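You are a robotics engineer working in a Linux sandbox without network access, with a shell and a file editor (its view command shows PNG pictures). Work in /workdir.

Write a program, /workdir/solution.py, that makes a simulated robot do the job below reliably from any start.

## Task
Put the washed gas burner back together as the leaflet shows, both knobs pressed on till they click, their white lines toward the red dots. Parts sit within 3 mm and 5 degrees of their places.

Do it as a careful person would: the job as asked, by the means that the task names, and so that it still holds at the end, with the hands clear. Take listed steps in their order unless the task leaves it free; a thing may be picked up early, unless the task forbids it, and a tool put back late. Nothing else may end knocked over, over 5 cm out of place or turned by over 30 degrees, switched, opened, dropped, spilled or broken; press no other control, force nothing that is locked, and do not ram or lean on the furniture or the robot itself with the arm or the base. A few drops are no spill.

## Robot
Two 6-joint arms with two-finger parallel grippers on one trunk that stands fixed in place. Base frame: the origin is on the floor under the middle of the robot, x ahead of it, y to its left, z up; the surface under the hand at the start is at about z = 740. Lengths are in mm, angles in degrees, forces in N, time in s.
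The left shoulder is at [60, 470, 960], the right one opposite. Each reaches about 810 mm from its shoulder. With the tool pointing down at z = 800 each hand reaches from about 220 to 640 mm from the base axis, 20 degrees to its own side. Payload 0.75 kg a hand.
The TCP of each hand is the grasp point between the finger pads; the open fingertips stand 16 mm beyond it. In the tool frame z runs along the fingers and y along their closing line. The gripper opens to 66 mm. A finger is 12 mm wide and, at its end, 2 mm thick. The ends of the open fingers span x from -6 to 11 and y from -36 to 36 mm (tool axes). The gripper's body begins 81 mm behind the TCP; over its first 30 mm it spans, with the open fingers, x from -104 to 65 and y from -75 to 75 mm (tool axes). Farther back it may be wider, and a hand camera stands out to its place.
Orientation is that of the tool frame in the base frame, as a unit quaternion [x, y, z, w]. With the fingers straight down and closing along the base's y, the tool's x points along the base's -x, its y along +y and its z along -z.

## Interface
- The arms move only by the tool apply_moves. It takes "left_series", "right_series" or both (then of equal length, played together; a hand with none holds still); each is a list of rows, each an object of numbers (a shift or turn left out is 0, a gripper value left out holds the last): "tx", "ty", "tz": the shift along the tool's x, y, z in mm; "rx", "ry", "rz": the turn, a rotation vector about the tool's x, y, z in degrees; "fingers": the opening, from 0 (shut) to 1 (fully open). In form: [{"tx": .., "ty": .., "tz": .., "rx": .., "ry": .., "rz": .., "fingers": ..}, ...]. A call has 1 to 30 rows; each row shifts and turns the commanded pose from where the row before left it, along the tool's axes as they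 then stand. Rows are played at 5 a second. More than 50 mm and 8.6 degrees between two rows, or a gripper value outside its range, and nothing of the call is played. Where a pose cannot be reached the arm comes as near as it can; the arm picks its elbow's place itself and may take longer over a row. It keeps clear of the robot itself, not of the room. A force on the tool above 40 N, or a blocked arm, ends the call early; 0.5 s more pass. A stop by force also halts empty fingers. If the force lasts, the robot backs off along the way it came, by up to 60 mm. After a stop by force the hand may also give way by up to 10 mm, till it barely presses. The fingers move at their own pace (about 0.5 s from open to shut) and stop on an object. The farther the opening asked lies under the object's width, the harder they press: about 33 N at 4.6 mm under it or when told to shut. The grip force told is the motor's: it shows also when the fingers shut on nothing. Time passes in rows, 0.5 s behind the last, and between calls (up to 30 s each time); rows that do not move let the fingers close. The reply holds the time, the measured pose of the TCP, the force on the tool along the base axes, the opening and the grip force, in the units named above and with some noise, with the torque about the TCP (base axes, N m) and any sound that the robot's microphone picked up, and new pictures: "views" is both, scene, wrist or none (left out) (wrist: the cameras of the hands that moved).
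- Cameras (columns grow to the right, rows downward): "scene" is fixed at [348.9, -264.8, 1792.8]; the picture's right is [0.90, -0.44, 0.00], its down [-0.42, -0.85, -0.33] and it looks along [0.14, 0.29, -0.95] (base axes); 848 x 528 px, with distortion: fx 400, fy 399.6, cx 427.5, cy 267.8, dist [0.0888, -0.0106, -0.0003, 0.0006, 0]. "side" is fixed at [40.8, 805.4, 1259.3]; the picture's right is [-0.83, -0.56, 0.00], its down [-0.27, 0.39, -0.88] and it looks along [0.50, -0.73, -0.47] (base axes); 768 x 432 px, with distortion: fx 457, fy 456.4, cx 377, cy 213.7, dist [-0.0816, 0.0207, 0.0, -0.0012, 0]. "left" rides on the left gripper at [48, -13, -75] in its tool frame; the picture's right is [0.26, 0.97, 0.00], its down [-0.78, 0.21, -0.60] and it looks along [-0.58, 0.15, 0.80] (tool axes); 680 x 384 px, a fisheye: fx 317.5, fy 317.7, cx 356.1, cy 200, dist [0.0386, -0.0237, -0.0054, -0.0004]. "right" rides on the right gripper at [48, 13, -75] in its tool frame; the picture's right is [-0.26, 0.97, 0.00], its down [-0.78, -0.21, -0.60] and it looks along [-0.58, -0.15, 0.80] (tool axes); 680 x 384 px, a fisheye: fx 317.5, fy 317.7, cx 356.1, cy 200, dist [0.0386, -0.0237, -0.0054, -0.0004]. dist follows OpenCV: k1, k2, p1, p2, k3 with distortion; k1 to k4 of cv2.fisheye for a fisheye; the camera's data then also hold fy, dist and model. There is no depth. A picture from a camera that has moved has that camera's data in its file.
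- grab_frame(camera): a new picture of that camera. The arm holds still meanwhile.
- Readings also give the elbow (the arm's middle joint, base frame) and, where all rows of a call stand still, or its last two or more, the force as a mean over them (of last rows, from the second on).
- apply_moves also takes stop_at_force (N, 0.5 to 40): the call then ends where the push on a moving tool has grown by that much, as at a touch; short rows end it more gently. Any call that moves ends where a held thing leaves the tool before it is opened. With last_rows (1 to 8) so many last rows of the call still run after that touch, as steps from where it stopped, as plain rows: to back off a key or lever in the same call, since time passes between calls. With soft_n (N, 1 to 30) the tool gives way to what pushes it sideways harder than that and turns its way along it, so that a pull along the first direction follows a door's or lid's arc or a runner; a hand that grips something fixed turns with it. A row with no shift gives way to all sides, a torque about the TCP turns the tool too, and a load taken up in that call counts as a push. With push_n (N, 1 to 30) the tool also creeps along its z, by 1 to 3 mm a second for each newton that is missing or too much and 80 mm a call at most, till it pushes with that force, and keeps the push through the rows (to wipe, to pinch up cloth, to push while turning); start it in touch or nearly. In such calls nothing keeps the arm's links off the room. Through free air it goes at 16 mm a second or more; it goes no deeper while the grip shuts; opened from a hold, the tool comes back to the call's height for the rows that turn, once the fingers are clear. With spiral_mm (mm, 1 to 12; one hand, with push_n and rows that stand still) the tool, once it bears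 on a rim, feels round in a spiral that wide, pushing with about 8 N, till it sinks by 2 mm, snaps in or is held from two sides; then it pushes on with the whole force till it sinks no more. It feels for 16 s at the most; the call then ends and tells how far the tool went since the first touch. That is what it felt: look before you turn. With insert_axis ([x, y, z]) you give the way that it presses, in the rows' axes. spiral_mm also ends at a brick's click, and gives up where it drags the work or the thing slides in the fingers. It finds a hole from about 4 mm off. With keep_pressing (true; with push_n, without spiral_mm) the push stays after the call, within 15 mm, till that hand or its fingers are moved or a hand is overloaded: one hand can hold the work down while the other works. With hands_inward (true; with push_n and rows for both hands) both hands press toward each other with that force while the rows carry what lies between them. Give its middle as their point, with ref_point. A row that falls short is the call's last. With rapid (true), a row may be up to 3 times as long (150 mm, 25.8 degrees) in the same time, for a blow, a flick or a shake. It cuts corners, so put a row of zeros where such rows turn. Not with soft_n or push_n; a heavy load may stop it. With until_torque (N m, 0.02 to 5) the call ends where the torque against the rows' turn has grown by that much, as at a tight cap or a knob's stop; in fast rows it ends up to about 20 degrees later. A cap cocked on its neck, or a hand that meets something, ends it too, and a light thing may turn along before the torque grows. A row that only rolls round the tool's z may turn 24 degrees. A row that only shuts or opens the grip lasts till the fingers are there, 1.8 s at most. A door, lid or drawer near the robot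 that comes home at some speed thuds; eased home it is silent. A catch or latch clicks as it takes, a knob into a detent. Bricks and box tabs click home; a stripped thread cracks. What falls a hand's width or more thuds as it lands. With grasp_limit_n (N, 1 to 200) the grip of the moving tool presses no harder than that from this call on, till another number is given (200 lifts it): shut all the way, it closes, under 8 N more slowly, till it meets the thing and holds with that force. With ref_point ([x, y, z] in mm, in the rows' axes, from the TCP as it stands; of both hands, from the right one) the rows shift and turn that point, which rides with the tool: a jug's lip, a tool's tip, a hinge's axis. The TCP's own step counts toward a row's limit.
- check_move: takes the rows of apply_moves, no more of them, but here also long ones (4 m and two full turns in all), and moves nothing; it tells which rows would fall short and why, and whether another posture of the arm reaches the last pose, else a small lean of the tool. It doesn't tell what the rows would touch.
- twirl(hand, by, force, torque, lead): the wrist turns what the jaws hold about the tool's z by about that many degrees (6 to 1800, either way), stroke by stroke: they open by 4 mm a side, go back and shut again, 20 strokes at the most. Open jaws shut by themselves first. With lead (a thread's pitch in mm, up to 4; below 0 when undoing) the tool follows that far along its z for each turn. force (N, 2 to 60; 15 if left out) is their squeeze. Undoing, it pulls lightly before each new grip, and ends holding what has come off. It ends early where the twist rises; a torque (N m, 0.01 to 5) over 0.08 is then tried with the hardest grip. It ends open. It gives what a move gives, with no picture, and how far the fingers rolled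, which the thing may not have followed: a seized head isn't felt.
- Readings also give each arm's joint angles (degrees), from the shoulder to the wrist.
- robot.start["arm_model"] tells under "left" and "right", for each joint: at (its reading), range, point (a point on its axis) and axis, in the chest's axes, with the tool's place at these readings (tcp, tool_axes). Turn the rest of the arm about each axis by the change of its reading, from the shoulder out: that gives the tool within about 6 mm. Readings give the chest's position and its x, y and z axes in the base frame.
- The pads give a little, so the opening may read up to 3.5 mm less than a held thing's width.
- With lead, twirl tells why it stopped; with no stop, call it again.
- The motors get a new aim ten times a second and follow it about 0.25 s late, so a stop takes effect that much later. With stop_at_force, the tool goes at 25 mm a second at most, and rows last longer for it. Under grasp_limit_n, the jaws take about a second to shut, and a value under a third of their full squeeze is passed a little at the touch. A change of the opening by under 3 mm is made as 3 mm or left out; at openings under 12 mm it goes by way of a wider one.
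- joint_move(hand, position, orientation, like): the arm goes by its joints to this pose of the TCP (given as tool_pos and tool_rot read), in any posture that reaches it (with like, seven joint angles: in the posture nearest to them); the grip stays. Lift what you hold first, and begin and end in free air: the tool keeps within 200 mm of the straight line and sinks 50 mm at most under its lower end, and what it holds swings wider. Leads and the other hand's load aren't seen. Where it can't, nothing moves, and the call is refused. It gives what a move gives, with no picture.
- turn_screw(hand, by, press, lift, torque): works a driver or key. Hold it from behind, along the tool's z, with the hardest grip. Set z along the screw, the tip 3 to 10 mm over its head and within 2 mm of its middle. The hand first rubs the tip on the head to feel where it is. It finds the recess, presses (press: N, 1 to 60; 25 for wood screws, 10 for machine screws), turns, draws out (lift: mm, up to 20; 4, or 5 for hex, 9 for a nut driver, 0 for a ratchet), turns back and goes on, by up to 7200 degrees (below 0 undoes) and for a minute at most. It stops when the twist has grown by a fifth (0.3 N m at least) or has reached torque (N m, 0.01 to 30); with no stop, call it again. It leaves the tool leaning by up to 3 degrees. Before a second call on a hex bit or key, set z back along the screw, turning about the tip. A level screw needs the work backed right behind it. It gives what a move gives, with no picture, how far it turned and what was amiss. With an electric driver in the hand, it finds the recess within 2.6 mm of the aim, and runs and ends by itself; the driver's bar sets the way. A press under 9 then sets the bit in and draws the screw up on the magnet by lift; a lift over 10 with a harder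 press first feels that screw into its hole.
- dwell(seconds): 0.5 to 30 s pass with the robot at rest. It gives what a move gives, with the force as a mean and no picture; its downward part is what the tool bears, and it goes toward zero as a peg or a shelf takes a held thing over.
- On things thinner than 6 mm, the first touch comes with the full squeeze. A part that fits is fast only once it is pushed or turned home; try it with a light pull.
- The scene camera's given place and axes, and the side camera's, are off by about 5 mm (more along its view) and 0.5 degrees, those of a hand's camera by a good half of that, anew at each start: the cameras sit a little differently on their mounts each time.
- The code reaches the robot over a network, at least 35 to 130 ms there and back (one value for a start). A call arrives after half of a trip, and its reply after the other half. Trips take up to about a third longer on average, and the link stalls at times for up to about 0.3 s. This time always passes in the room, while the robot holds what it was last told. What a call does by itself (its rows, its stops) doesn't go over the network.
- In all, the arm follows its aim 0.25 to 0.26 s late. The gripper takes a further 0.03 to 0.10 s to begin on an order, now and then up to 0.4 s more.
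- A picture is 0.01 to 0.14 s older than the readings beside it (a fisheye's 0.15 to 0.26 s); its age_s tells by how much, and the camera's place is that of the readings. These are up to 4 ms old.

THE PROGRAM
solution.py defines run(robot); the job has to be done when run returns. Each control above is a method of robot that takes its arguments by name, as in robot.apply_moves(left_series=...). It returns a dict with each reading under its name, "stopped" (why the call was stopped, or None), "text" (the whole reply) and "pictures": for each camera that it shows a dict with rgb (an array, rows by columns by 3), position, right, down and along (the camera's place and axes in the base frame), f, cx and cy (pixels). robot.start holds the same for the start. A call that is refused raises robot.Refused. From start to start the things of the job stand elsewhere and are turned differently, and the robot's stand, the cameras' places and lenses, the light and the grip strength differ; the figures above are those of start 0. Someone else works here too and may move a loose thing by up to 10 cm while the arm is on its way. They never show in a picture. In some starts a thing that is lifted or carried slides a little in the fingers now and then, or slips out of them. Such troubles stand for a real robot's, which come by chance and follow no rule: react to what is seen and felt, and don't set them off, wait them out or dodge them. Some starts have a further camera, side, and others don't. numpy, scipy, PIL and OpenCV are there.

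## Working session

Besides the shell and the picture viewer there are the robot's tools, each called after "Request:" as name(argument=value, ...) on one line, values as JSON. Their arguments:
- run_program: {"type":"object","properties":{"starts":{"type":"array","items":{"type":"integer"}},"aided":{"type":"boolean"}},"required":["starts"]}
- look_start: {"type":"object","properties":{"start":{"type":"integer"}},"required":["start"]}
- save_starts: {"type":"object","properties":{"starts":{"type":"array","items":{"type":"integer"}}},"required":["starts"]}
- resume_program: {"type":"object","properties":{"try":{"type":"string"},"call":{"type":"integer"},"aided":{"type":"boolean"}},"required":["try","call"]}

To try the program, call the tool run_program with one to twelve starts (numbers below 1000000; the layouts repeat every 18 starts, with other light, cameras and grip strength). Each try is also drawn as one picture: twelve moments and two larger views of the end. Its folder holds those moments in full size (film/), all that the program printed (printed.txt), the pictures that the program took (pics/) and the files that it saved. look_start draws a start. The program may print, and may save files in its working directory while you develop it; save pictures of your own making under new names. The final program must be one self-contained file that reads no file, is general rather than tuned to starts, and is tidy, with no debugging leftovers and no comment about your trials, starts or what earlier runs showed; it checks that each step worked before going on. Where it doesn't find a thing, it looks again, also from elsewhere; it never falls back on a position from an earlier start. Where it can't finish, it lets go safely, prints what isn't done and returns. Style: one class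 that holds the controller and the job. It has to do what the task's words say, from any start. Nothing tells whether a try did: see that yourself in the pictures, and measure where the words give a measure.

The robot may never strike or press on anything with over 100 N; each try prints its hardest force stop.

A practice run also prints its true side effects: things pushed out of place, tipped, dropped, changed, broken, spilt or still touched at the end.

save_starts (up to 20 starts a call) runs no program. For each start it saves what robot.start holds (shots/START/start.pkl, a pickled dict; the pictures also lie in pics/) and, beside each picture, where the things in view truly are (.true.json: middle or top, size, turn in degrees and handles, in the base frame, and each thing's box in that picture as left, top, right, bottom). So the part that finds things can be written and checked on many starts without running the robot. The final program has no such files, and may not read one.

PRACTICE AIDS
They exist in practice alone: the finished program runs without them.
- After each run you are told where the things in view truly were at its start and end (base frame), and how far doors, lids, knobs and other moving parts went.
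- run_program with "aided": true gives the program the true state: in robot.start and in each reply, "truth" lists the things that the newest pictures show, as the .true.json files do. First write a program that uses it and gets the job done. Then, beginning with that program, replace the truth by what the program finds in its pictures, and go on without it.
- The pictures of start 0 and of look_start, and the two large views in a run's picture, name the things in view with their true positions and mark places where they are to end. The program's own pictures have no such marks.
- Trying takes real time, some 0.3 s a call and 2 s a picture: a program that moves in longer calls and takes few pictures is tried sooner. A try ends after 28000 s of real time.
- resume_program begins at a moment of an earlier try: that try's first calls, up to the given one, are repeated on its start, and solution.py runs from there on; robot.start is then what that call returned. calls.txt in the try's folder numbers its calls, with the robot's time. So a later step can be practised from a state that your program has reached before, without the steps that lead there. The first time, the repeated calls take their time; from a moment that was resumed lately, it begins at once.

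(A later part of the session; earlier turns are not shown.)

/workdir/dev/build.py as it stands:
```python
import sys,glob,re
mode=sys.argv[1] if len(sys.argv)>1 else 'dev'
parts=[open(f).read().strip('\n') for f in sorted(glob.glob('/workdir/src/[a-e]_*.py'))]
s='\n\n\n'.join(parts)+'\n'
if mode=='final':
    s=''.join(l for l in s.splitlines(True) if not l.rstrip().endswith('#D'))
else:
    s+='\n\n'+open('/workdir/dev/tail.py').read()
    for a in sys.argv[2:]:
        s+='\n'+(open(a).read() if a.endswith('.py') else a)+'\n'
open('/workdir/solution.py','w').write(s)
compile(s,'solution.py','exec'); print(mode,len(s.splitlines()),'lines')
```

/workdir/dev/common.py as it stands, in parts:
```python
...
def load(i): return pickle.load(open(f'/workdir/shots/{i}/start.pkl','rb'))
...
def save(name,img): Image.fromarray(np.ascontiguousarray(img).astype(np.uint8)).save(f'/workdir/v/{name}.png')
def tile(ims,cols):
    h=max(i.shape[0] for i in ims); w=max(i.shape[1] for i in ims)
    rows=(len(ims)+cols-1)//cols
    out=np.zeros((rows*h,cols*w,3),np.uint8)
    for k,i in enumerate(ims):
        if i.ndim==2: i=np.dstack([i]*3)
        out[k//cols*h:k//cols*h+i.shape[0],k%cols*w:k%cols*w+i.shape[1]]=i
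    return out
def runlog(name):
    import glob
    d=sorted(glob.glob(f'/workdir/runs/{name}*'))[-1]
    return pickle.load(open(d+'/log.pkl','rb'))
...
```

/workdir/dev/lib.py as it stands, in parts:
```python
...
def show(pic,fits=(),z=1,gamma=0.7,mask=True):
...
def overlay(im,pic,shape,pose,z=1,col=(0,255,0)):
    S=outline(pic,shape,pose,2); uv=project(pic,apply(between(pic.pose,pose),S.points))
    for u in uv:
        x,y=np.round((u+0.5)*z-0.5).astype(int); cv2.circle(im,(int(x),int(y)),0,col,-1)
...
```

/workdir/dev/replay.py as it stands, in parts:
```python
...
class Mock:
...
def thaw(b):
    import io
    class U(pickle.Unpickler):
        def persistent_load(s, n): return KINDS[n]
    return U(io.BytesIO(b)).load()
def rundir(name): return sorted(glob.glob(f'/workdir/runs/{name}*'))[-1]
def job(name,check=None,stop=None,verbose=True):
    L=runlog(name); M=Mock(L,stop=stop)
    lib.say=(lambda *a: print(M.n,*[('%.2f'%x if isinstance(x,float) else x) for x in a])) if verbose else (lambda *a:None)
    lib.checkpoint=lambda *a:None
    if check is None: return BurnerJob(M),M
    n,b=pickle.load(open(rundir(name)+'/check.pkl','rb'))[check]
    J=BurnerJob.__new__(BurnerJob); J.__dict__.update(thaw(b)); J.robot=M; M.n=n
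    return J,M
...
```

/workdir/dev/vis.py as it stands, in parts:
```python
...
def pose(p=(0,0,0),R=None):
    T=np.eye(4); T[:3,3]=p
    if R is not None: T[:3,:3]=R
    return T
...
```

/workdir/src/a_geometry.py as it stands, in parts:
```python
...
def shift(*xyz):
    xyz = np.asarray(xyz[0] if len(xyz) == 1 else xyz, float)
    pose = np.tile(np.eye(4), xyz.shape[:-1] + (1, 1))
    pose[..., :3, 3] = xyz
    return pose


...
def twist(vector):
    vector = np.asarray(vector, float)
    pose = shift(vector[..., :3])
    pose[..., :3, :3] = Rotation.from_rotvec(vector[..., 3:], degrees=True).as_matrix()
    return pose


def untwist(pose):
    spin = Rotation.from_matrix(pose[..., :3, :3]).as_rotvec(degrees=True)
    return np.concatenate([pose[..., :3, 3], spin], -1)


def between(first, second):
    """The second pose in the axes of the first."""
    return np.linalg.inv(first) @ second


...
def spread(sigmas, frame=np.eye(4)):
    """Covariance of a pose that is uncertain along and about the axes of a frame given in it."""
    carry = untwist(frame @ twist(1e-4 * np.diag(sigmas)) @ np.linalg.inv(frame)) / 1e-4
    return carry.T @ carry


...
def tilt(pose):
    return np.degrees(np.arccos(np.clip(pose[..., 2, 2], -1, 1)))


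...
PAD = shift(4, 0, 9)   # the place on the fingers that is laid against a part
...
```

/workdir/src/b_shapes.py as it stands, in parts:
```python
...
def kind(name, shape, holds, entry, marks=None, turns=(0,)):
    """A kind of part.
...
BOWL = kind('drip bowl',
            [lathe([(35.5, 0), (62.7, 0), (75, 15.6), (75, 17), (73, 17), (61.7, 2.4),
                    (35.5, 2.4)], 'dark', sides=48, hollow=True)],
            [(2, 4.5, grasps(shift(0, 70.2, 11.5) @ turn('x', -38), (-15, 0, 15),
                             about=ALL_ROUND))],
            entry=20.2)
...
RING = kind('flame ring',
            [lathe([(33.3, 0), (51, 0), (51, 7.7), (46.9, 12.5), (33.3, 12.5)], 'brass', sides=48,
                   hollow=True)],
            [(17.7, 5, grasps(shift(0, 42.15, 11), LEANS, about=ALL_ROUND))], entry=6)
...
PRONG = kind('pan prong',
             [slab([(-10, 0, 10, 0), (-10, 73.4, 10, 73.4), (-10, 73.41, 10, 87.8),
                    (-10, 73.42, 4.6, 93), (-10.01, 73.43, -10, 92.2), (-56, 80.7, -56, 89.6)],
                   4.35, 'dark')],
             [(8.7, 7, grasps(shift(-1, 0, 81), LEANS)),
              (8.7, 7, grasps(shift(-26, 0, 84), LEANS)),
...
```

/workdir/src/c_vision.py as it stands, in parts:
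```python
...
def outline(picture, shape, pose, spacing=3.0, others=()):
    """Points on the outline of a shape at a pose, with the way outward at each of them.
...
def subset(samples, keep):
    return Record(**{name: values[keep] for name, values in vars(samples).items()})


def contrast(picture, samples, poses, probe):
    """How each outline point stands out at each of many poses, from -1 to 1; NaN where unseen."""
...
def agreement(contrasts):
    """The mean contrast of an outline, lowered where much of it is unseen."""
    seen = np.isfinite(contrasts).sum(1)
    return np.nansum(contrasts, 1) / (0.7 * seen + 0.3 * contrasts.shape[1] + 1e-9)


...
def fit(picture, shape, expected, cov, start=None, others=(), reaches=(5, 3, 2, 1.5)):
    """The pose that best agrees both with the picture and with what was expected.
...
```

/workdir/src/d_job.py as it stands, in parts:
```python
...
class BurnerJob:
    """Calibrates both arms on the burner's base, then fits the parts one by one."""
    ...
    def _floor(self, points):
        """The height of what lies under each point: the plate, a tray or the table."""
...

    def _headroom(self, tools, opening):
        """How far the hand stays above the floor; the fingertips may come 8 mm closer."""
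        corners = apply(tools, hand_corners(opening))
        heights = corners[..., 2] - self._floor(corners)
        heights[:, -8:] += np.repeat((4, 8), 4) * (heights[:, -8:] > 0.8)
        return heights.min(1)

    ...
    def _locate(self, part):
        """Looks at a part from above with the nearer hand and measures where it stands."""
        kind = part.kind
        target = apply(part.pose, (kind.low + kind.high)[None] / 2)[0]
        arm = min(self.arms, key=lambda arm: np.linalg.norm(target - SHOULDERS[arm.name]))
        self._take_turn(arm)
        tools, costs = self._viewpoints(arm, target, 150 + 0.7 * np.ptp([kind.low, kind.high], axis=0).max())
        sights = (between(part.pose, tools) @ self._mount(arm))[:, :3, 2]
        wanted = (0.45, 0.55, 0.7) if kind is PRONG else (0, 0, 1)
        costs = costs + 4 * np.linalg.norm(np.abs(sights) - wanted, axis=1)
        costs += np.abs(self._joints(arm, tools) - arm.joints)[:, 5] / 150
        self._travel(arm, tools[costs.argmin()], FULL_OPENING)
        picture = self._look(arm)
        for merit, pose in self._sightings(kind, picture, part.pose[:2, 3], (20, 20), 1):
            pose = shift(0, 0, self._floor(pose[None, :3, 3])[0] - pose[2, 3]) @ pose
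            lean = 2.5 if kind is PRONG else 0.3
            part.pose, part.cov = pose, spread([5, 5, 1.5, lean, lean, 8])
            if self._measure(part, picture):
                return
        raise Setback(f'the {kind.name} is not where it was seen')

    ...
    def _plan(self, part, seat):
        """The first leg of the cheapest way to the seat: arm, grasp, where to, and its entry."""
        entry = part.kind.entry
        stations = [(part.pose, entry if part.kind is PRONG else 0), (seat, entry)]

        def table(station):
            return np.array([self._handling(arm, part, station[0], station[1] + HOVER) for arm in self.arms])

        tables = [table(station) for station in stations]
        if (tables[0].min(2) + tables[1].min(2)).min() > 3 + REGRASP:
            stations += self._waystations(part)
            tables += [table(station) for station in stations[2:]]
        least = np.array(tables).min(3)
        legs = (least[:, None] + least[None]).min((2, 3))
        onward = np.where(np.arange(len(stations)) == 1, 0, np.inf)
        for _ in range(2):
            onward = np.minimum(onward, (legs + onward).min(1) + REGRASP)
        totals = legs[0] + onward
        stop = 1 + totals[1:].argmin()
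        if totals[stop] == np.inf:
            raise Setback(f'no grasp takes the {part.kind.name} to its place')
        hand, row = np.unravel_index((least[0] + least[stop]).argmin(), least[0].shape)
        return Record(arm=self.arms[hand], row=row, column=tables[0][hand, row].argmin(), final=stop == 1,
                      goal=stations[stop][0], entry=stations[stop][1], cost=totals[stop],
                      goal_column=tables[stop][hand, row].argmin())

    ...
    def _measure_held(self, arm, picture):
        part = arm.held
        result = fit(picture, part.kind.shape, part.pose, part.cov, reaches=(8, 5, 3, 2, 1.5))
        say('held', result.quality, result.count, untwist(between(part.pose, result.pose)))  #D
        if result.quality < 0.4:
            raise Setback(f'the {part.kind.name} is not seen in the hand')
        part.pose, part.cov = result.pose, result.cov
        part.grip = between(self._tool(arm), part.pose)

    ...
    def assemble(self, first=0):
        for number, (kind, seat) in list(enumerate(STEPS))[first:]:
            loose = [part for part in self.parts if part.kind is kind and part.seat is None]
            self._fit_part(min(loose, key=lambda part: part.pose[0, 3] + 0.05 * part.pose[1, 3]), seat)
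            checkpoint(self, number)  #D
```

```bash
cd /workdir; python - <<'E'
p='/workdir/src/d_job.py'; s=open(p).read()
s=s.replace('''    def _headroom(self''','''    def _grounded(self, pose):
        return shift(0, 0, self._floor(pose[None, :3, 3])[0] - pose[2, 3]) @ pose

    def _headroom(self''')
s=s.replace('''            pose = shift(0, 0, self._floor(pose[None, :3, 3])[0] - pose[2, 3]) @ pose
            lean = 2.5 if kind is PRONG else 0.3
            part.pose, part.cov = pose, spread''','''            lean = 2.5 if kind is PRONG else 0.3
            part.pose, part.cov = self._grounded(pose), spread''')
s=s.replace("stations = [(part.pose, entry if","stations = [(self._grounded(part.pose), entry if")
open(p,'w').write(s)
E
cat > dev/resume.py <<'E'
import sys,pickle,glob,base64,zlib,subprocess
run,name=sys.argv[1],sys.argv[2]
d=sorted(glob.glob(f'/workdir/runs/{run}*'))[-1]
C=pickle.load(open(d+'/check.pkl','rb')); key=int(name) if name.isdigit() else name
n,b=C[key]
body=sys.argv[3] if len(sys.argv)>3 else f'job.assemble({key+1 if name.isdigit() else 0})'
if body.endswith('.py'): body=open(body).read().replace('\n','\n    ')
code=f'''
def main(robot):
    import base64, zlib
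    job = BurnerJob.__new__(BurnerJob)
    job.__dict__.update(thaw(zlib.decompress(base64.b64decode({base64.b64encode(zlib.compress(b))!r}))))
    job.robot = robot; robot.n = {n}
    {body}
'''
open('/tmp/res.py','w').write(code)
subprocess.run(['python','/workdir/dev/build.py','dev','/tmp/res.py'])
print('resume try',d.split('/')[-1],'call',n)
E
python dev/resume.py 005 prepared
```

```text
dev 1252 lines
resume try 005_start0 call 45
```

Request:
resume_program(try="005_start0", call=45, aided=true)

```text
start 0: the program ran to its end; ended at 178 s after 12 calls; force stops 0; side effects: burner bowl is still touched; burner bowl does not stay where it was left; picture: runs/006_start0/film.png
truly, at the start (base frame, mm): boiling ring middle [526.0, 70.0, 791.0], turned -91.0 degrees; drip bowl middle [590.0, 328.0, 752.0], turned 6.0 degrees; mixer tube middle [437.0, 372.0, 755.0], turned 122.0 degrees; mixer tube middle [580.0, 477.0, 755.0], turned -45.0 degrees; burner head middle [414.0, 266.0, 770.0], turned 167.0 degrees; flame ring middle [448.0, -206.0, 750.0], turned -90.0 degrees; burner crown middle [512.0, -294.0, 757.0], turned -177.0 degrees; burner cap middle [398.0, -317.0, 752.0], turned 37.0 degrees; pan prong middle [578.0, -202.0, 790.0], turned -90.0 degrees; pan prong middle [638.0, -202.0, 790.0], turned -90.0 degrees; pan prong middle [578.0, -302.0, 790.0], turned -90.0 degrees; pan prong middle [638.0, -302.0, 790.0], turned -90.0 degrees; gas knob middle [367.0, 447.0, 756.0], turned 42.0 degrees; gas knob middle [455.0, 425.0, 756.0], turned -88.0 degrees; cream prong tray middle [523.0, -261.0, 751.0], turned -90.0 degrees; cream bowl tray middle [501.0, 352.0, 746.0], turned -88.0 degrees
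truly, at the end (base frame, mm): boiling ring middle [526.0, 70.0, 791.0], turned -91.0 degrees; drip bowl middle [540.0, 67.0, 866.0], turned 3.0 degrees; mixer tube middle [437.0, 372.0, 755.0], turned 122.0 degrees; mixer tube middle [580.0, 477.0, 755.0], turned -45.0 degrees; burner head middle [414.0, 266.0, 770.0], turned 167.0 degrees; flame ring middle [448.0, -206.0, 750.0], turned -90.0 degrees; burner crown middle [512.0, -294.0, 757.0], turned -177.0 degrees; burner cap middle [398.0, -317.0, 752.0], turned 37.0 degrees; pan prong middle [578.0, -202.0, 790.0], turned -90.0 degrees; pan prong middle [638.0, -202.0, 790.0], turned -90.0 degrees; pan prong middle [578.0, -302.0, 790.0], turned -90.0 degrees; pan prong middle [638.0, -302.0, 790.0], turned -90.0 degrees; gas knob middle [367.0, 447.0, 756.0], turned 42.0 degrees; gas knob middle [455.0, 425.0, 756.0], turned -88.0 degrees; cream bowl tray middle [501.0, 352.0, 746.0], turned -88.0 degrees; burner leaflet middle [831.0, 126.0, 873.0], turned -79.0 degrees
", line 1251, in main
    job.assemble(0)
    ~~~~~~~~~~~~^^^
  File "solution.py", line 1181, in assemble
    self._fit_part(min(loose, key=lambda part: part.pose[0, 3] + 0.05 * part.pose[1, 3]), seat)
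    ~~~~~~~~~~~~~~^^^^^^^^^^^^^^^^^^^^^^^^^^^^^^^^^^^^^^^^^^^^^^^^^^^^^^^^^^^^^^^^^^^^^^^^^^^^^
  File "solution.py", line 1148, in _fit_part
    self._insert(leg.arm, leg)
    ~~~~~~~~~~~~^^^^^^^^^^^^^^
  File "solution.py", line 1117, in _insert
    self._measure_held(arm, picture)
    ~~~~~~~~~~~~~~~~~~^^^^^^^^^^^^^^
  File "solution.py", line 1099, in _measure_held
    raise Setback(f'the {part.kind.name} is not seen in the hand')
<run_path>.Setback: the drip bowl is not seen in the hand
```

```bash
cd /workdir; cat runs/006_start0/notes.txt | cut -c1-200|head -24; cat runs/006_start0/calls.txt | tail -14; ls runs/006_start0/pics
```

```text
  46   154    move left 15 miss [0.44 1.47 0.45] dq [-0.02 -0.01 -0.02  0.95  0.1  -1.12] mid [-0.16 -1.25 -0.18  0.43 -0.15 -0.52]
  47   154 measure drip bowl 0.97 253 [595.16 320.38 742.12] -2.00 [-0.8  -1.16 -2.09]
  47   154 LEG drip bowl left 1 1 True 5.61 38.00
  49   166    move left 54 miss [ 1.9  -0.75  1.71] dq [-0.07 -0.1  -0.1  -0.32 -0.2   0.48] mid [-0.14 -1.24 -0.16 -0.52 -0.25  0.6 ]
  50   166 measure drip bowl 1.00 137 [595.22 320.1  742.41] -2.12 [ 0.06 -0.28  0.29]
  51   168    move left 3 miss [-1.46 -0.16 -1.29] dq [ 0.01  0.04  0.24 -0.06 -0.    0.31] mid [-0.08 -1.14 -0.06 -0.2  -0.05  0.12]
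  52   169    move left 2 miss [ 0.13  0.15 -0.18] dq [ 0.03  0.1  -0.15  0.05  0.14 -0.3 ] mid [-0.09 -1.18 -0.31 -0.14 -0.05 -0.2 ]
  52   169 settled 1 [-0.12 -0.14  1.73]
  53   170    move left 3 miss [-0.33 -0.19 -0.43] dq [-0.04 -0.04  0.15 -0.02 -0.16 -0.41] mid [-0.12 -1.18 -0.31 -0.19 -0.19 -0.06]
  53   170 settled 0 [0.32 0.21 0.42]
  54   172 closed 2.20 2
  55   173    move left 4 miss [-0.61  0.15 -3.72] dq [-0.06  0.46 -0.23  0.34  0.   -0.01] mid [-0.08 -1.15 -0.46 -0.17 -0.03  0.35]
  56   178    move left 21 miss [-0.59 -1.92  1.82] dq [-0.17 -0.01 -0.37  0.22  0.39 -0.19] mid [-0.08 -1.61 -0.23 -0.51 -0.03  0.36]
  57   178 held 0.32 133 [ 2.92 -0.66  2.94 -1.22 -2.52  1.61]
  57   178 Traceback (most recent call last):
  File "solution.py", line 1238, in run
    main(PROXY)
    ~~~~^^^^^^^
  File "solution.py", line 1251, in main
    job.assemble(0)
    ~~~~~~~~~~~~^^^
  File "solution.py", line 1181, in assemble
    self._fit_part(min(loose, key=lambda part: part.pose[0, 3] + 0.05 * part.pose[1, 3]), seat)
    ~~~~~~~~~~~~~~^^^^^^^^^^^^^^^^^^^^^^^^^^^^^^^^^^^^^^^^^^^^^^^^^^^^^^^^^^^^^^^^^^^^^^^^^^^^^
44 149.8 s apply_moves
45 149.9 s grab_frame
46 153.8 s apply_moves
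47 153.8 s grab_frame
48 160.6 s apply_moves
49 166.2 s apply_moves
50 166.3 s grab_frame
51 167.7 s apply_moves
52 168.9 s apply_moves
53 170.3 s apply_moves
54 171.6 s apply_moves
55 173.2 s apply_moves
56 178.2 s apply_moves
57 178.3 s grab_frame
063_left.json
063_left.png
066_left.json
066_left.png
070_left.json
070_left.png
078_left.json
078_left.png
```

```bash
cd /workdir/dev; cat >> replay.py <<'E'
FITS=[]
_fit=lib.fit
def spy(M):
    def f(picture,shape,expected,cov,start=None,others=(),reaches=(5,3,2,1.5),**k):
        r=_fit(picture,shape,expected,cov,start,others,reaches,**k); FITS.append((M.n,picture,shape,expected,r)); return r
    lib.fit=f
def sheet(calls,z=1,crop=None,cols=2,name='f',gamma=0.7,expected=True):
    ims=[]
    for n in calls:
        F=[f for f in FITS if f[0]==n]
        if not F: continue
        im=show(F[0][1],[f[4] for f in F],z,gamma)
        if expected:
            for f in F: overlay(im,f[1],f[2],f[3],z,(255,255,0))
        if crop: im=im[crop[1]*z:crop[3]*z,crop[0]*z:crop[2]*z].copy()
        cv2.putText(im,str(n),(4,14),0,0.5,(255,255,255),1); ims.append(im)
    save(name,tile(ims,cols))
def resumed(name,stop=None,verbose=True):
    """Job as it stood at the start of a resumed try."""
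    import re,base64,zlib
    src=open(rundir(name)+'/solution.py').read(); L=runlog(name)
    m=re.search(r"b64decode\(b'([^']*)'",src)
    if not m:
        J,M=job(name,stop=stop,verbose=verbose); spy(M); return J,M
    n=int(re.search(r'robot.n = (\d+)',src).group(1)); L=[L[0]]*n+L
    M=Mock(L,n,stop)
    lib.say=(lambda *a: print(M.n,*[('%.2f'%x if isinstance(x,float) else x) for x in a])) if verbose else (lambda *a:None)
    lib.checkpoint=lambda *a:None
    J=BurnerJob.__new__(BurnerJob); J.__dict__.update(thaw(zlib.decompress(base64.b64decode(m.group(1))))); J.robot=M; spy(M)
    return J,M
def play(f,*a):
    try: f(*a)
    except (Done,Setback) as e: print('ended:',repr(e))
E
cat > /tmp/a.py <<'E'
from replay import *
J,M=resumed('006',verbose=False); play(J.assemble,0)
sheet([50,57],2,cols=1,crop=(0,0,680,300))
for n in (50,57): print([t for t in M.L[n][2]['truth'] if 'bowl' in t['name'] and 'tray' not in t['name']])
E
PYTHONPATH=. python /tmp/a.py
```

```text
Traceback (most recent call last):
  File "/tmp/a.py", line 1, in <module>
    from replay import *
  File "/workdir/dev/replay.py", line 1, in <module>
    from lib import *
  File "/workdir/dev/lib.py", line 2, in <module>
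    import numpy as np,cv2
ModuleNotFoundError: No module named 'cv2'
```

View /workdir/v/f.png

```text
The path /workdir/v/f.png does not exist. Please provide a valid path.
```

```bash
cd /workdir/dev; cat > /workdir/dev/x <<'E'
#!/bin/bash
cd /workdir/dev; { echo "from replay import *"; cat; } > /workdir/dev/_x.py; python _x.py "$@"
E
chmod +x x; tail -n +2 /tmp/a.py | ./x
```

```text
ended: Setback('the drip bowl is not seen in the hand')
[{'name': 'drip bowl', 'centre': [590.0, 328.0, 752.0], 'size': [150.0, 150.0, 17.0], 'yaw': 6.0, 'tilt': 0, 'foot_top_z': [744.0, 761.0]}]
[{'name': 'drip bowl', 'centre': [540.0, 67.0, 866.0], 'size': [150.0, 150.0, 17.0], 'yaw': 3.0, 'tilt': 11, 'foot_top_z': [840.0, 892.0]}]
```

View /workdir/v/f.png

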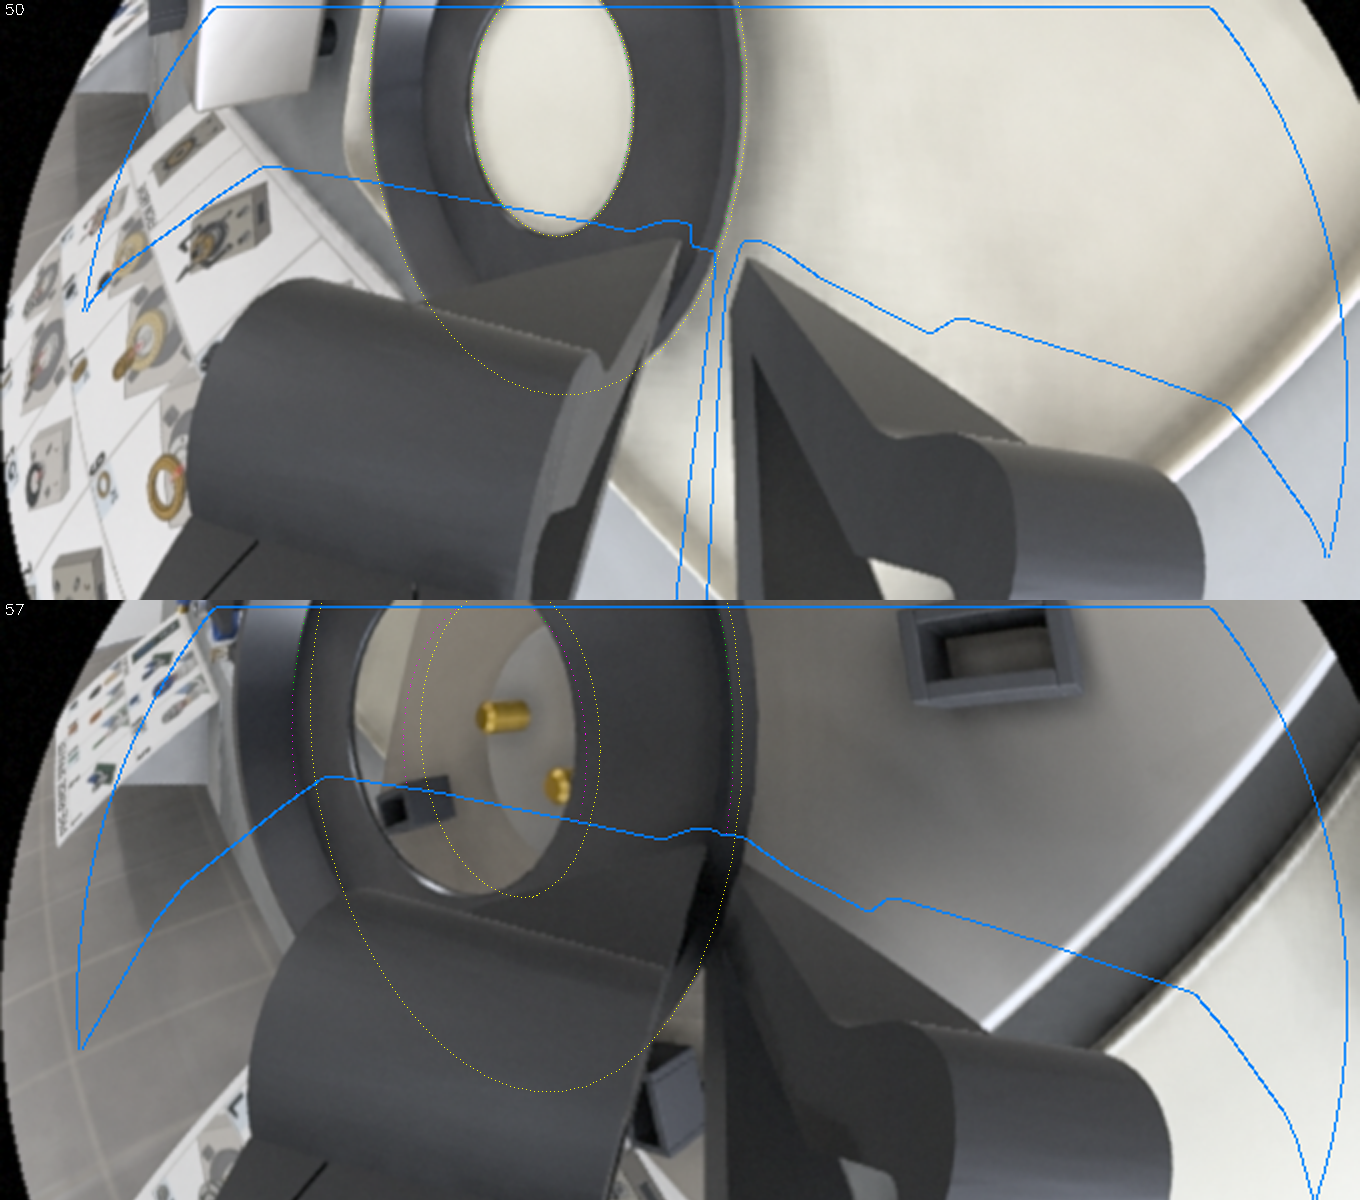

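```bash
cd /workdir; cat >> src/c_vision.py <<'E'


def hunt(picture, shape, expected, cov, others=(), tries=3):
    """Like fit, for a thing that may be far off: starts from the best of many poses drawn by cov."""
    random = np.random.default_rng(0)
    draws = random.multivariate_normal(np.zeros(6), cov, 3000)
    samples = outline(picture, shape, expected, 2, others)
    samples = subset(samples, np.s_[::len(samples.points) // 150 + 1])
    size = np.ptp(shape[0].points, axis=0).max()
    for share, kept in ((0.35, 60), (0.15, 60), (0, tries)):
        merit = agreement(contrast(picture, samples, expected @ twist(draws), 0.5 + share * size / 8))
        draws = draws[np.argsort(-merit)[:kept]]
        if share:
            draws = np.repeat(draws, 25, 0) + share * random.multivariate_normal(np.zeros(6), cov, 25 * kept)
    results = [fit(picture, shape, expected, cov, start, others)
               for start in [expected, *(expected @ twist(draws))]]
    return max(results, key=lambda result: result.quality * result.count ** 0.25)
E
python - <<'E'
p='/workdir/src/d_job.py'; s=open(p).read()
s=s.replace("result = fit(picture, part.kind.shape, part.pose, part.cov, reaches=(8, 5, 3, 2, 1.5))",
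"""sway = 6 if part.kind in (BOWL, RING) else 1.5
        cov = spread([2.5, 0.8, 2.5, sway, 6, sway], part.hold.grasp @ PAD)
        result = hunt(picture, part.kind.shape, part.pose, cov)""")
open(p,'w').write(s)
E
dev/x <<'E'
J,M=resumed('006',verbose=True); t=time.time(); play(J.assemble,0); print(time.time()-t)
p=J.arms[0].held; print(p.pose[:3,3],tilt(p.pose), untwist(between(np.linalg.inv(p.hold.grasp),p.grip)), untwist(p.grip@p.hold.grasp), np.sqrt(np.diag(p.cov)))
sheet([57],2,cols=1,crop=(0,0,680,300))
E
```

```text
46    move left 15 miss [0.44 1.47 0.45] dq [-0.02 -0.01 -0.02  0.95  0.1  -1.12] mid [-0.16 -1.25 -0.18  0.43 -0.15 -0.52]
47 measure drip bowl 0.97 253 [595.16 320.38 742.12] -2.00 [-0.8  -1.16 -2.09]
47 LEG drip bowl left 1 1 True 5.61 38.00
49    move left 54 miss [ 1.9  -0.75  1.71] dq [-0.07 -0.1  -0.1  -0.32 -0.2   0.48] mid [-0.14 -1.24 -0.16 -0.52 -0.25  0.6 ]
50 measure drip bowl 1.00 137 [595.22 320.1  742.41] -2.12 [ 0.06 -0.28  0.29]
51    move left 3 miss [-1.46 -0.16 -1.29] dq [ 0.01  0.04  0.24 -0.06 -0.    0.31] mid [-0.08 -1.14 -0.06 -0.2  -0.05  0.12]
52    move left 2 miss [ 0.13  0.15 -0.18] dq [ 0.03  0.1  -0.15  0.05  0.14 -0.3 ] mid [-0.09 -1.18 -0.31 -0.14 -0.05 -0.2 ]
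52 settled 1 [-0.12 -0.14  1.73]
53    move left 3 miss [-0.33 -0.19 -0.43] dq [-0.04 -0.04  0.15 -0.02 -0.16 -0.41] mid [-0.12 -1.18 -0.31 -0.19 -0.19 -0.06]
53 settled 0 [0.32 0.21 0.42]
54 closed 2.20 2
55    move left 4 miss [-0.61  0.15 -3.72] dq [-0.06  0.46 -0.23  0.34  0.   -0.01] mid [-0.08 -1.15 -0.46 -0.17 -0.03  0.35]
56    move left 21 miss [-0.59 -1.92  1.82] dq [-0.17 -0.01 -0.37  0.22  0.39 -0.19] mid [-0.08 -1.61 -0.23 -0.51 -0.03  0.36]
57 held 0.98 138 [-2.83 -1.74 12.36 -9.44 -4.05 -2.76]
57 base left 0.55 100 [ 0.24 -0.19  0.19 -0.03 -0.01 -0.01]
ended: Done('end of log')
0.40775108337402344
[540.7   59.26 858.09] 10.277142989149713 [-3.08 -1.25 13.05 -9.47 -3.95 -2.82] [-0.21  1.41 -0.51 10.17  0.67  3.05] [0.29 0.4  0.49 0.33 0.29 0.97]
```

View /workdir/v/f.png

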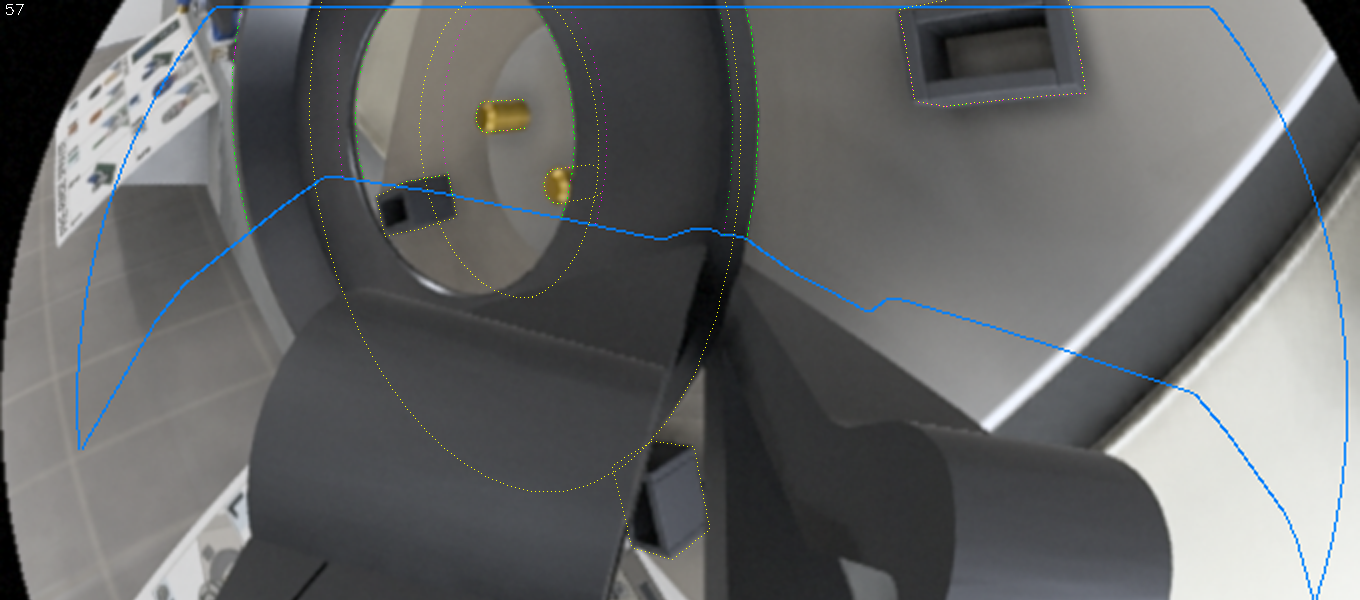

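```bash
cd /workdir; sed -i "s/turn('x', -38)/turn('x', -28)/" src/b_shapes.py; python dev/resume.py 005 prepared
```

```text
dev 1273 lines
resume try 005_start0 call 45
```

Request:
resume_program(try="005_start0", call=45, aided=true)

```text
start 0: the program ran to its end; ended at 218 s after 42 calls; force stops 0; side effects: none; picture: runs/007_start0/film.png
truly, at the start (base frame, mm): boiling ring middle [526.0, 70.0, 791.0], turned -91.0 degrees; drip bowl middle [590.0, 328.0, 752.0], turned 6.0 degrees; mixer tube middle [437.0, 372.0, 755.0], turned 122.0 degrees; mixer tube middle [580.0, 477.0, 755.0], turned -45.0 degrees; burner head middle [414.0, 266.0, 770.0], turned 167.0 degrees; flame ring middle [448.0, -206.0, 750.0], turned -90.0 degrees; burner crown middle [512.0, -294.0, 757.0], turned -177.0 degrees; burner cap middle [398.0, -317.0, 752.0], turned 37.0 degrees; pan prong middle [578.0, -202.0, 790.0], turned -90.0 degrees; pan prong middle [638.0, -202.0, 790.0], turned -90.0 degrees; pan prong middle [578.0, -302.0, 790.0], turned -90.0 degrees; pan prong middle [638.0, -302.0, 790.0], turned -90.0 degrees; gas knob middle [367.0, 447.0, 756.0], turned 42.0 degrees; gas knob middle [455.0, 425.0, 756.0], turned -88.0 degrees; cream prong tray middle [523.0, -261.0, 751.0], turned -90.0 degrees; cream bowl tray middle [501.0, 352.0, 746.0], turned -88.0 degrees
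truly, at the end (base frame, mm): boiling ring middle [526.0, 70.0, 791.0], turned -91.0 degrees; drip bowl middle [545.0, 69.0, 819.0], turned 6.0 degrees; mixer tube middle [437.0, 372.0, 755.0], turned 122.0 degrees; mixer tube middle [580.0, 477.0, 755.0], turned -45.0 degrees; burner head middle [414.0, 266.0, 770.0], turned 167.0 degrees; flame ring middle [448.0, -206.0, 750.0], turned -90.0 degrees; burner crown middle [512.0, -294.0, 757.0], turned -177.0 degrees; burner cap middle [398.0, -317.0, 752.0], turned 37.0 degrees; pan prong middle [578.0, -202.0, 790.0], turned -90.0 degrees; pan prong middle [638.0, -202.0, 790.0], turned -90.0 degrees; pan prong middle [578.0, -302.0, 790.0], turned -90.0 degrees; pan prong middle [638.0, -302.0, 790.0], turned -90.0 degrees; gas knob middle [367.0, 447.0, 756.0], turned 42.0 degrees; gas knob middle [455.0, 425.0, 756.0], turned -88.0 degrees; cream bowl tray middle [501.0, 352.0, 746.0], turned -88.0 degrees; swirl ring middle [640.0, -630.0, 754.0], turned -90.0 degrees
Traceback (most recent call last):
  File "solution.py", line 1259, in run
    main(PROXY)
    ~~~~^^^^^^^
  File "solution.py", line 1272, in main
    job.assemble(0)
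    ~~~~~~~~~~~~^^^
  File "solution.py", line 1202, in assemble
    self._fit_part(min(loose, key=lambda part: part.pose[0, 3] + 0.05 * part.pose[1, 3]), seat)
    ~~~~~~~~~~~~~~^^^^^^^^^^^^^^^^^^^^^^^^^^^^^^^^^^^^^^^^^^^^^^^^^^^^^^^^^^^^^^^^^^^^^^^^^^^^^
  File "solution.py", line 1168, in _fit_part
    self._pick(part, leg)
    ~~~~~~~~~~^^^^^^^^^^^
  File "solution.py", line 1090, in _pick
    raise Setback(f'the {kind.name} is not where it was seen')
<run_path>.Setback: the mixer tube is not where it was seen
```

```bash
cd /workdir; cat $(ls -d runs/* | tail -1)/notes.txt | grep -v '^ *File\|^    [a-z~^]' | cut -c1-170
```

```text
  46   154    move left 15 miss [0.3  1.66 0.53] dq [-0.01 -0.03  0.01  0.95  0.13 -1.12] mid [-0.16 -1.25 -0.18  0.43 -0.15 -0.52]
  47   154 measure drip bowl 0.97 253 [594.98 320.6  742.18] -1.95 [-0.98 -0.94 -2.03]
  47   154 LEG drip bowl left 1 1 True 4.41 28.00
  49   166    move left 53 miss [ 1.21 -2.06  1.46] dq [-0.17 -0.16  0.09 -0.4  -0.32  0.44] mid [-0.16 -1.21 -0.19 -0.52 -0.27  0.6 ]
  50   166 measure drip bowl 1.00 138 [595.11 320.03 742.62] -2.31 [ 0.13 -0.58  0.44]
  51   167    move left 3 miss [ 0.14 -0.06 -1.2 ] dq [-0.05  0.23 -0.24  0.2   0.11 -0.1 ] mid [ 0.02 -1.06 -0.27 -0.13  0.05  0.16]
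  51   167 settled 0 [-0.11  0.04  1.21]
  52   169    move left 3 miss [-0.52  1.19 -1.48] dq [ 0.08  0.02  0.27  0.01 -0.35  0.11] mid [ 0.06 -1.29 -0.03 -0.33 -0.06  0.26]
  53   170    move left 2 miss [-0.32 -0.51 -0.08] dq [-0.05  0.05 -0.09  0.07  0.18  0.  ] mid [-0.02 -1.3  -0.31 -0.34  0.29  0.15]
  54   171    move left 2 miss [ 0.66 -0.64  0.21] dq [-0.05  0.1  -0.24  0.    0.13  0.  ] mid [ 0.03 -1.3  -0.31 -0.41  0.11  0.15]
  55   172    move left 2 miss [-0.01  0.03  0.15] dq [ 0.05  0.01 -0.01 -0.16  0.08 -0.1 ] mid [ 0.08 -1.3  -0.31 -0.41 -0.02  0.15]
  55   172 settled 3 [0.01 0.01 1.2 ]
  56   174 closed 2.20 2
  57   175    move left 4 miss [-0.76  0.72 -3.27] dq [ 0.05  0.24  0.24 -0.06 -0.38  0.33] mid [ 0.03 -1.3  -0.31 -0.25 -0.1   0.25]
  58   180    move left 21 miss [-1.36 -2.74  3.69] dq [-0.32 -0.2  -0.4   0.28  0.54 -0.35] mid [ 0.03 -1.54 -0.54 -0.19  0.28 -0.08]
  59   180 held 0.99 136 [-3.31 -1.04  0.04 -0.32 -0.76 -3.11]
  59   180 base left 0.73 92 [ 0.07 -0.41  0.01 -0.03  0.03  0.06]
  60   182    move left 3 miss [ 0.44  1.12 -1.37] dq [ 0.14  0.14  0.01 -0.1   0.01  0.06] mid [ 0.35 -1.34 -0.14 -0.47 -0.26  0.27]
  61   183    move left 2 miss [ 1.44  1.28 -1.12] dq [ 0.12  0.17 -0.14  0.25 -0.07 -0.23] mid [ 0.2  -1.48 -0.15 -0.36 -0.27  0.21]
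  62   184    move left 2 miss [-1.81  1.39 -1.7 ] dq [ 0.19 -0.01  0.38 -0.56  0.24  0.4 ] mid [ 0.09 -1.65 -0.01 -0.61 -0.21  0.44]
  63   185    move left 2 miss [-0.81 -0.64 -2.15] dq [-0.27  0.05  0.24  0.55 -0.47 -0.23] mid [-0.11 -1.64 -0.01 -0.05 -0.45  0.2 ]
  64   187    move left 2 miss [-0.46  0.44  0.56] dq [ 0.13  0.04 -0.19 -0.24  0.55  0.17] mid [ 0.17 -1.7  -0.25 -0.59  0.03  0.43]
  65   188    move left 2 miss [ 1.32 -0.98  1.82] dq [ 0.03 -0.05 -0.14 -0.29 -0.19  0.1 ] mid [ 0.04 -1.73 -0.07 -0.35 -0.52  0.26]
  66   189    move left 2 miss [ 0.27  0.92 -0.48] dq [ 0.03 -0.09  0.24  0.15 -0.29  0.17] mid [ 0.04 -1.73 -0.07 -0.22 -0.34  0.26]
  67   190    move left 2 miss [-0.4   0.04  0.26] dq [ 0.02 -0.02 -0.03 -0.07  0.19 -0.2 ] mid [ 0.01 -1.73 -0.31 -0.37 -0.04  0.09]
  67   190 settled 5 [-0.27 -0.95  0.59]
  68   192    move left 3 miss [ 4.24 -0.04 12.  ] dq [ 0.21 -1.04 -0.27 -0.01  0.11  0.32] mid [-0.01 -1.73 -0.28 -0.3  -0.23  0.13]
  68   192 inserted [ 4.19 -0.19  9.  ]
  69   193    move left 3 miss [-0.76 -1.7  -1.37] dq [-0.13  0.25 -0.17 -0.2   0.06  0.13] mid [-0.01 -1.73 -0.28 -0.3  -0.23  0.13]
  70   193 held 1.00 134 [-1.94 -0.47  0.54 -1.13  2.3  -1.4 ]
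  70   193 base left 0.80 99 [ 0.13 -0.09  0.06 -0.03  0.    0.06]
  71   194    move left 3 miss [ 0.7  -0.4   2.51] dq [-0.03 -0.15 -0.21  0.2   0.15 -0.23] mid [ 0.12 -1.99 -0.12 -0.11 -0.29 -0.  ]
  72   196    move left 3 miss [1.76 0.98 2.6 ] dq [ 0.2  -0.27  0.08 -0.21 -0.21  0.09] mid [ 0.15 -1.83  0.1  -0.31 -0.44  0.23]
  73   197    move left 2 miss [-0.98 -2.16  1.41] dq [-0.25 -0.18  0.09 -0.   -0.2  -0.11] mid [-0.05 -1.56  0.02 -0.1  -0.23  0.14]
  74   198    move left 2 miss [0.69 1.09 0.74] dq [ 0.08 -0.14  0.1   0.18 -0.1   0.29] mid [ 0.21 -1.39 -0.07 -0.1  -0.03  0.25]
  75   199    move left 2 miss [ 0.38  1.13 -0.54] dq [ 0.12  0.05 -0.01  0.03  0.08  0.  ] mid [ 0.13 -1.25 -0.17 -0.12  0.08 -0.04]
  76   201    move left 2 miss [-0.96 -0.44 -1.31] dq [-0.11  0.12 -0.01  0.13  0.09 -0.4 ] mid [ 0.01 -1.25 -0.17 -0.15 -0.01 -0.04]
  77   202    move left 2 miss [-0.04  1.45 -1.65] dq [ 0.17  0.22 -0.17  0.    0.43  0.1 ] mid [ 0.12 -1.25 -0.17 -0.28 -0.1   0.36]
  78   203    move left 2 miss [ 0.41  0.69 -1.94] dq [ 0.08  0.24 -0.08 -0.01  0.02  0.19] mid [-0.05 -1.25 -0.17 -0.28 -0.54  0.36]
  78   203 settled 5 [ 0.27 -1.49  2.94]
  79   204    move left 3 miss [ 0.51 -1.4   3.59] dq [-0.13 -0.33 -0.04  0.12 -0.1  -0.38] mid [-0.13 -1.49 -0.09 -0.27 -0.55  0.23]
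  79   204 inserted [ 1.12 -0.72 -0.11]
  82   208    move left 4 miss [-1.56 -1.52 -0.57] dq [-0.27 -0.21  0.58 -0.08 -0.74 -0.02] mid [-0.13 -1.49 -0.09 -0.27 -0.55  0.23]
  83   208 measure drip bowl 0.66 111 [545.54  62.1  809.39] -2.46 [-0.51  0.19 -0.18]
  83   208 checkpoint 0
  84   212    move left 16 miss [3.61 0.12 2.83] dq [ 0.13 -0.03 -0.74 -0.06  0.28  0.11] mid [ 0.14 -1.28 -0.67 -0.19  0.19  0.27]
  85   212 measure mixer tube 0.56 36 [441.02 368.51 744.24] -0.98 [0.52 0.06 0.02]
  85   212 LEG mixer tube left 6 5 True 3.33 20.00
  86   218    move left 24 miss [-2.02 -1.12  0.76] dq [-0.04 -0.29  0.2  -0.67  0.07  0.9 ] mid [ 0.01 -1.24  0.07 -0.13 -0.09  0.15]
  87   218 measure mixer tube 0.11 56 [441.   368.48 742.87] -1.67 [-0.02 -0.03 -1.37]
  87   218 Traceback (most recent call last):
<run_path>.Setback: the mixer tube is not where it was seen
```

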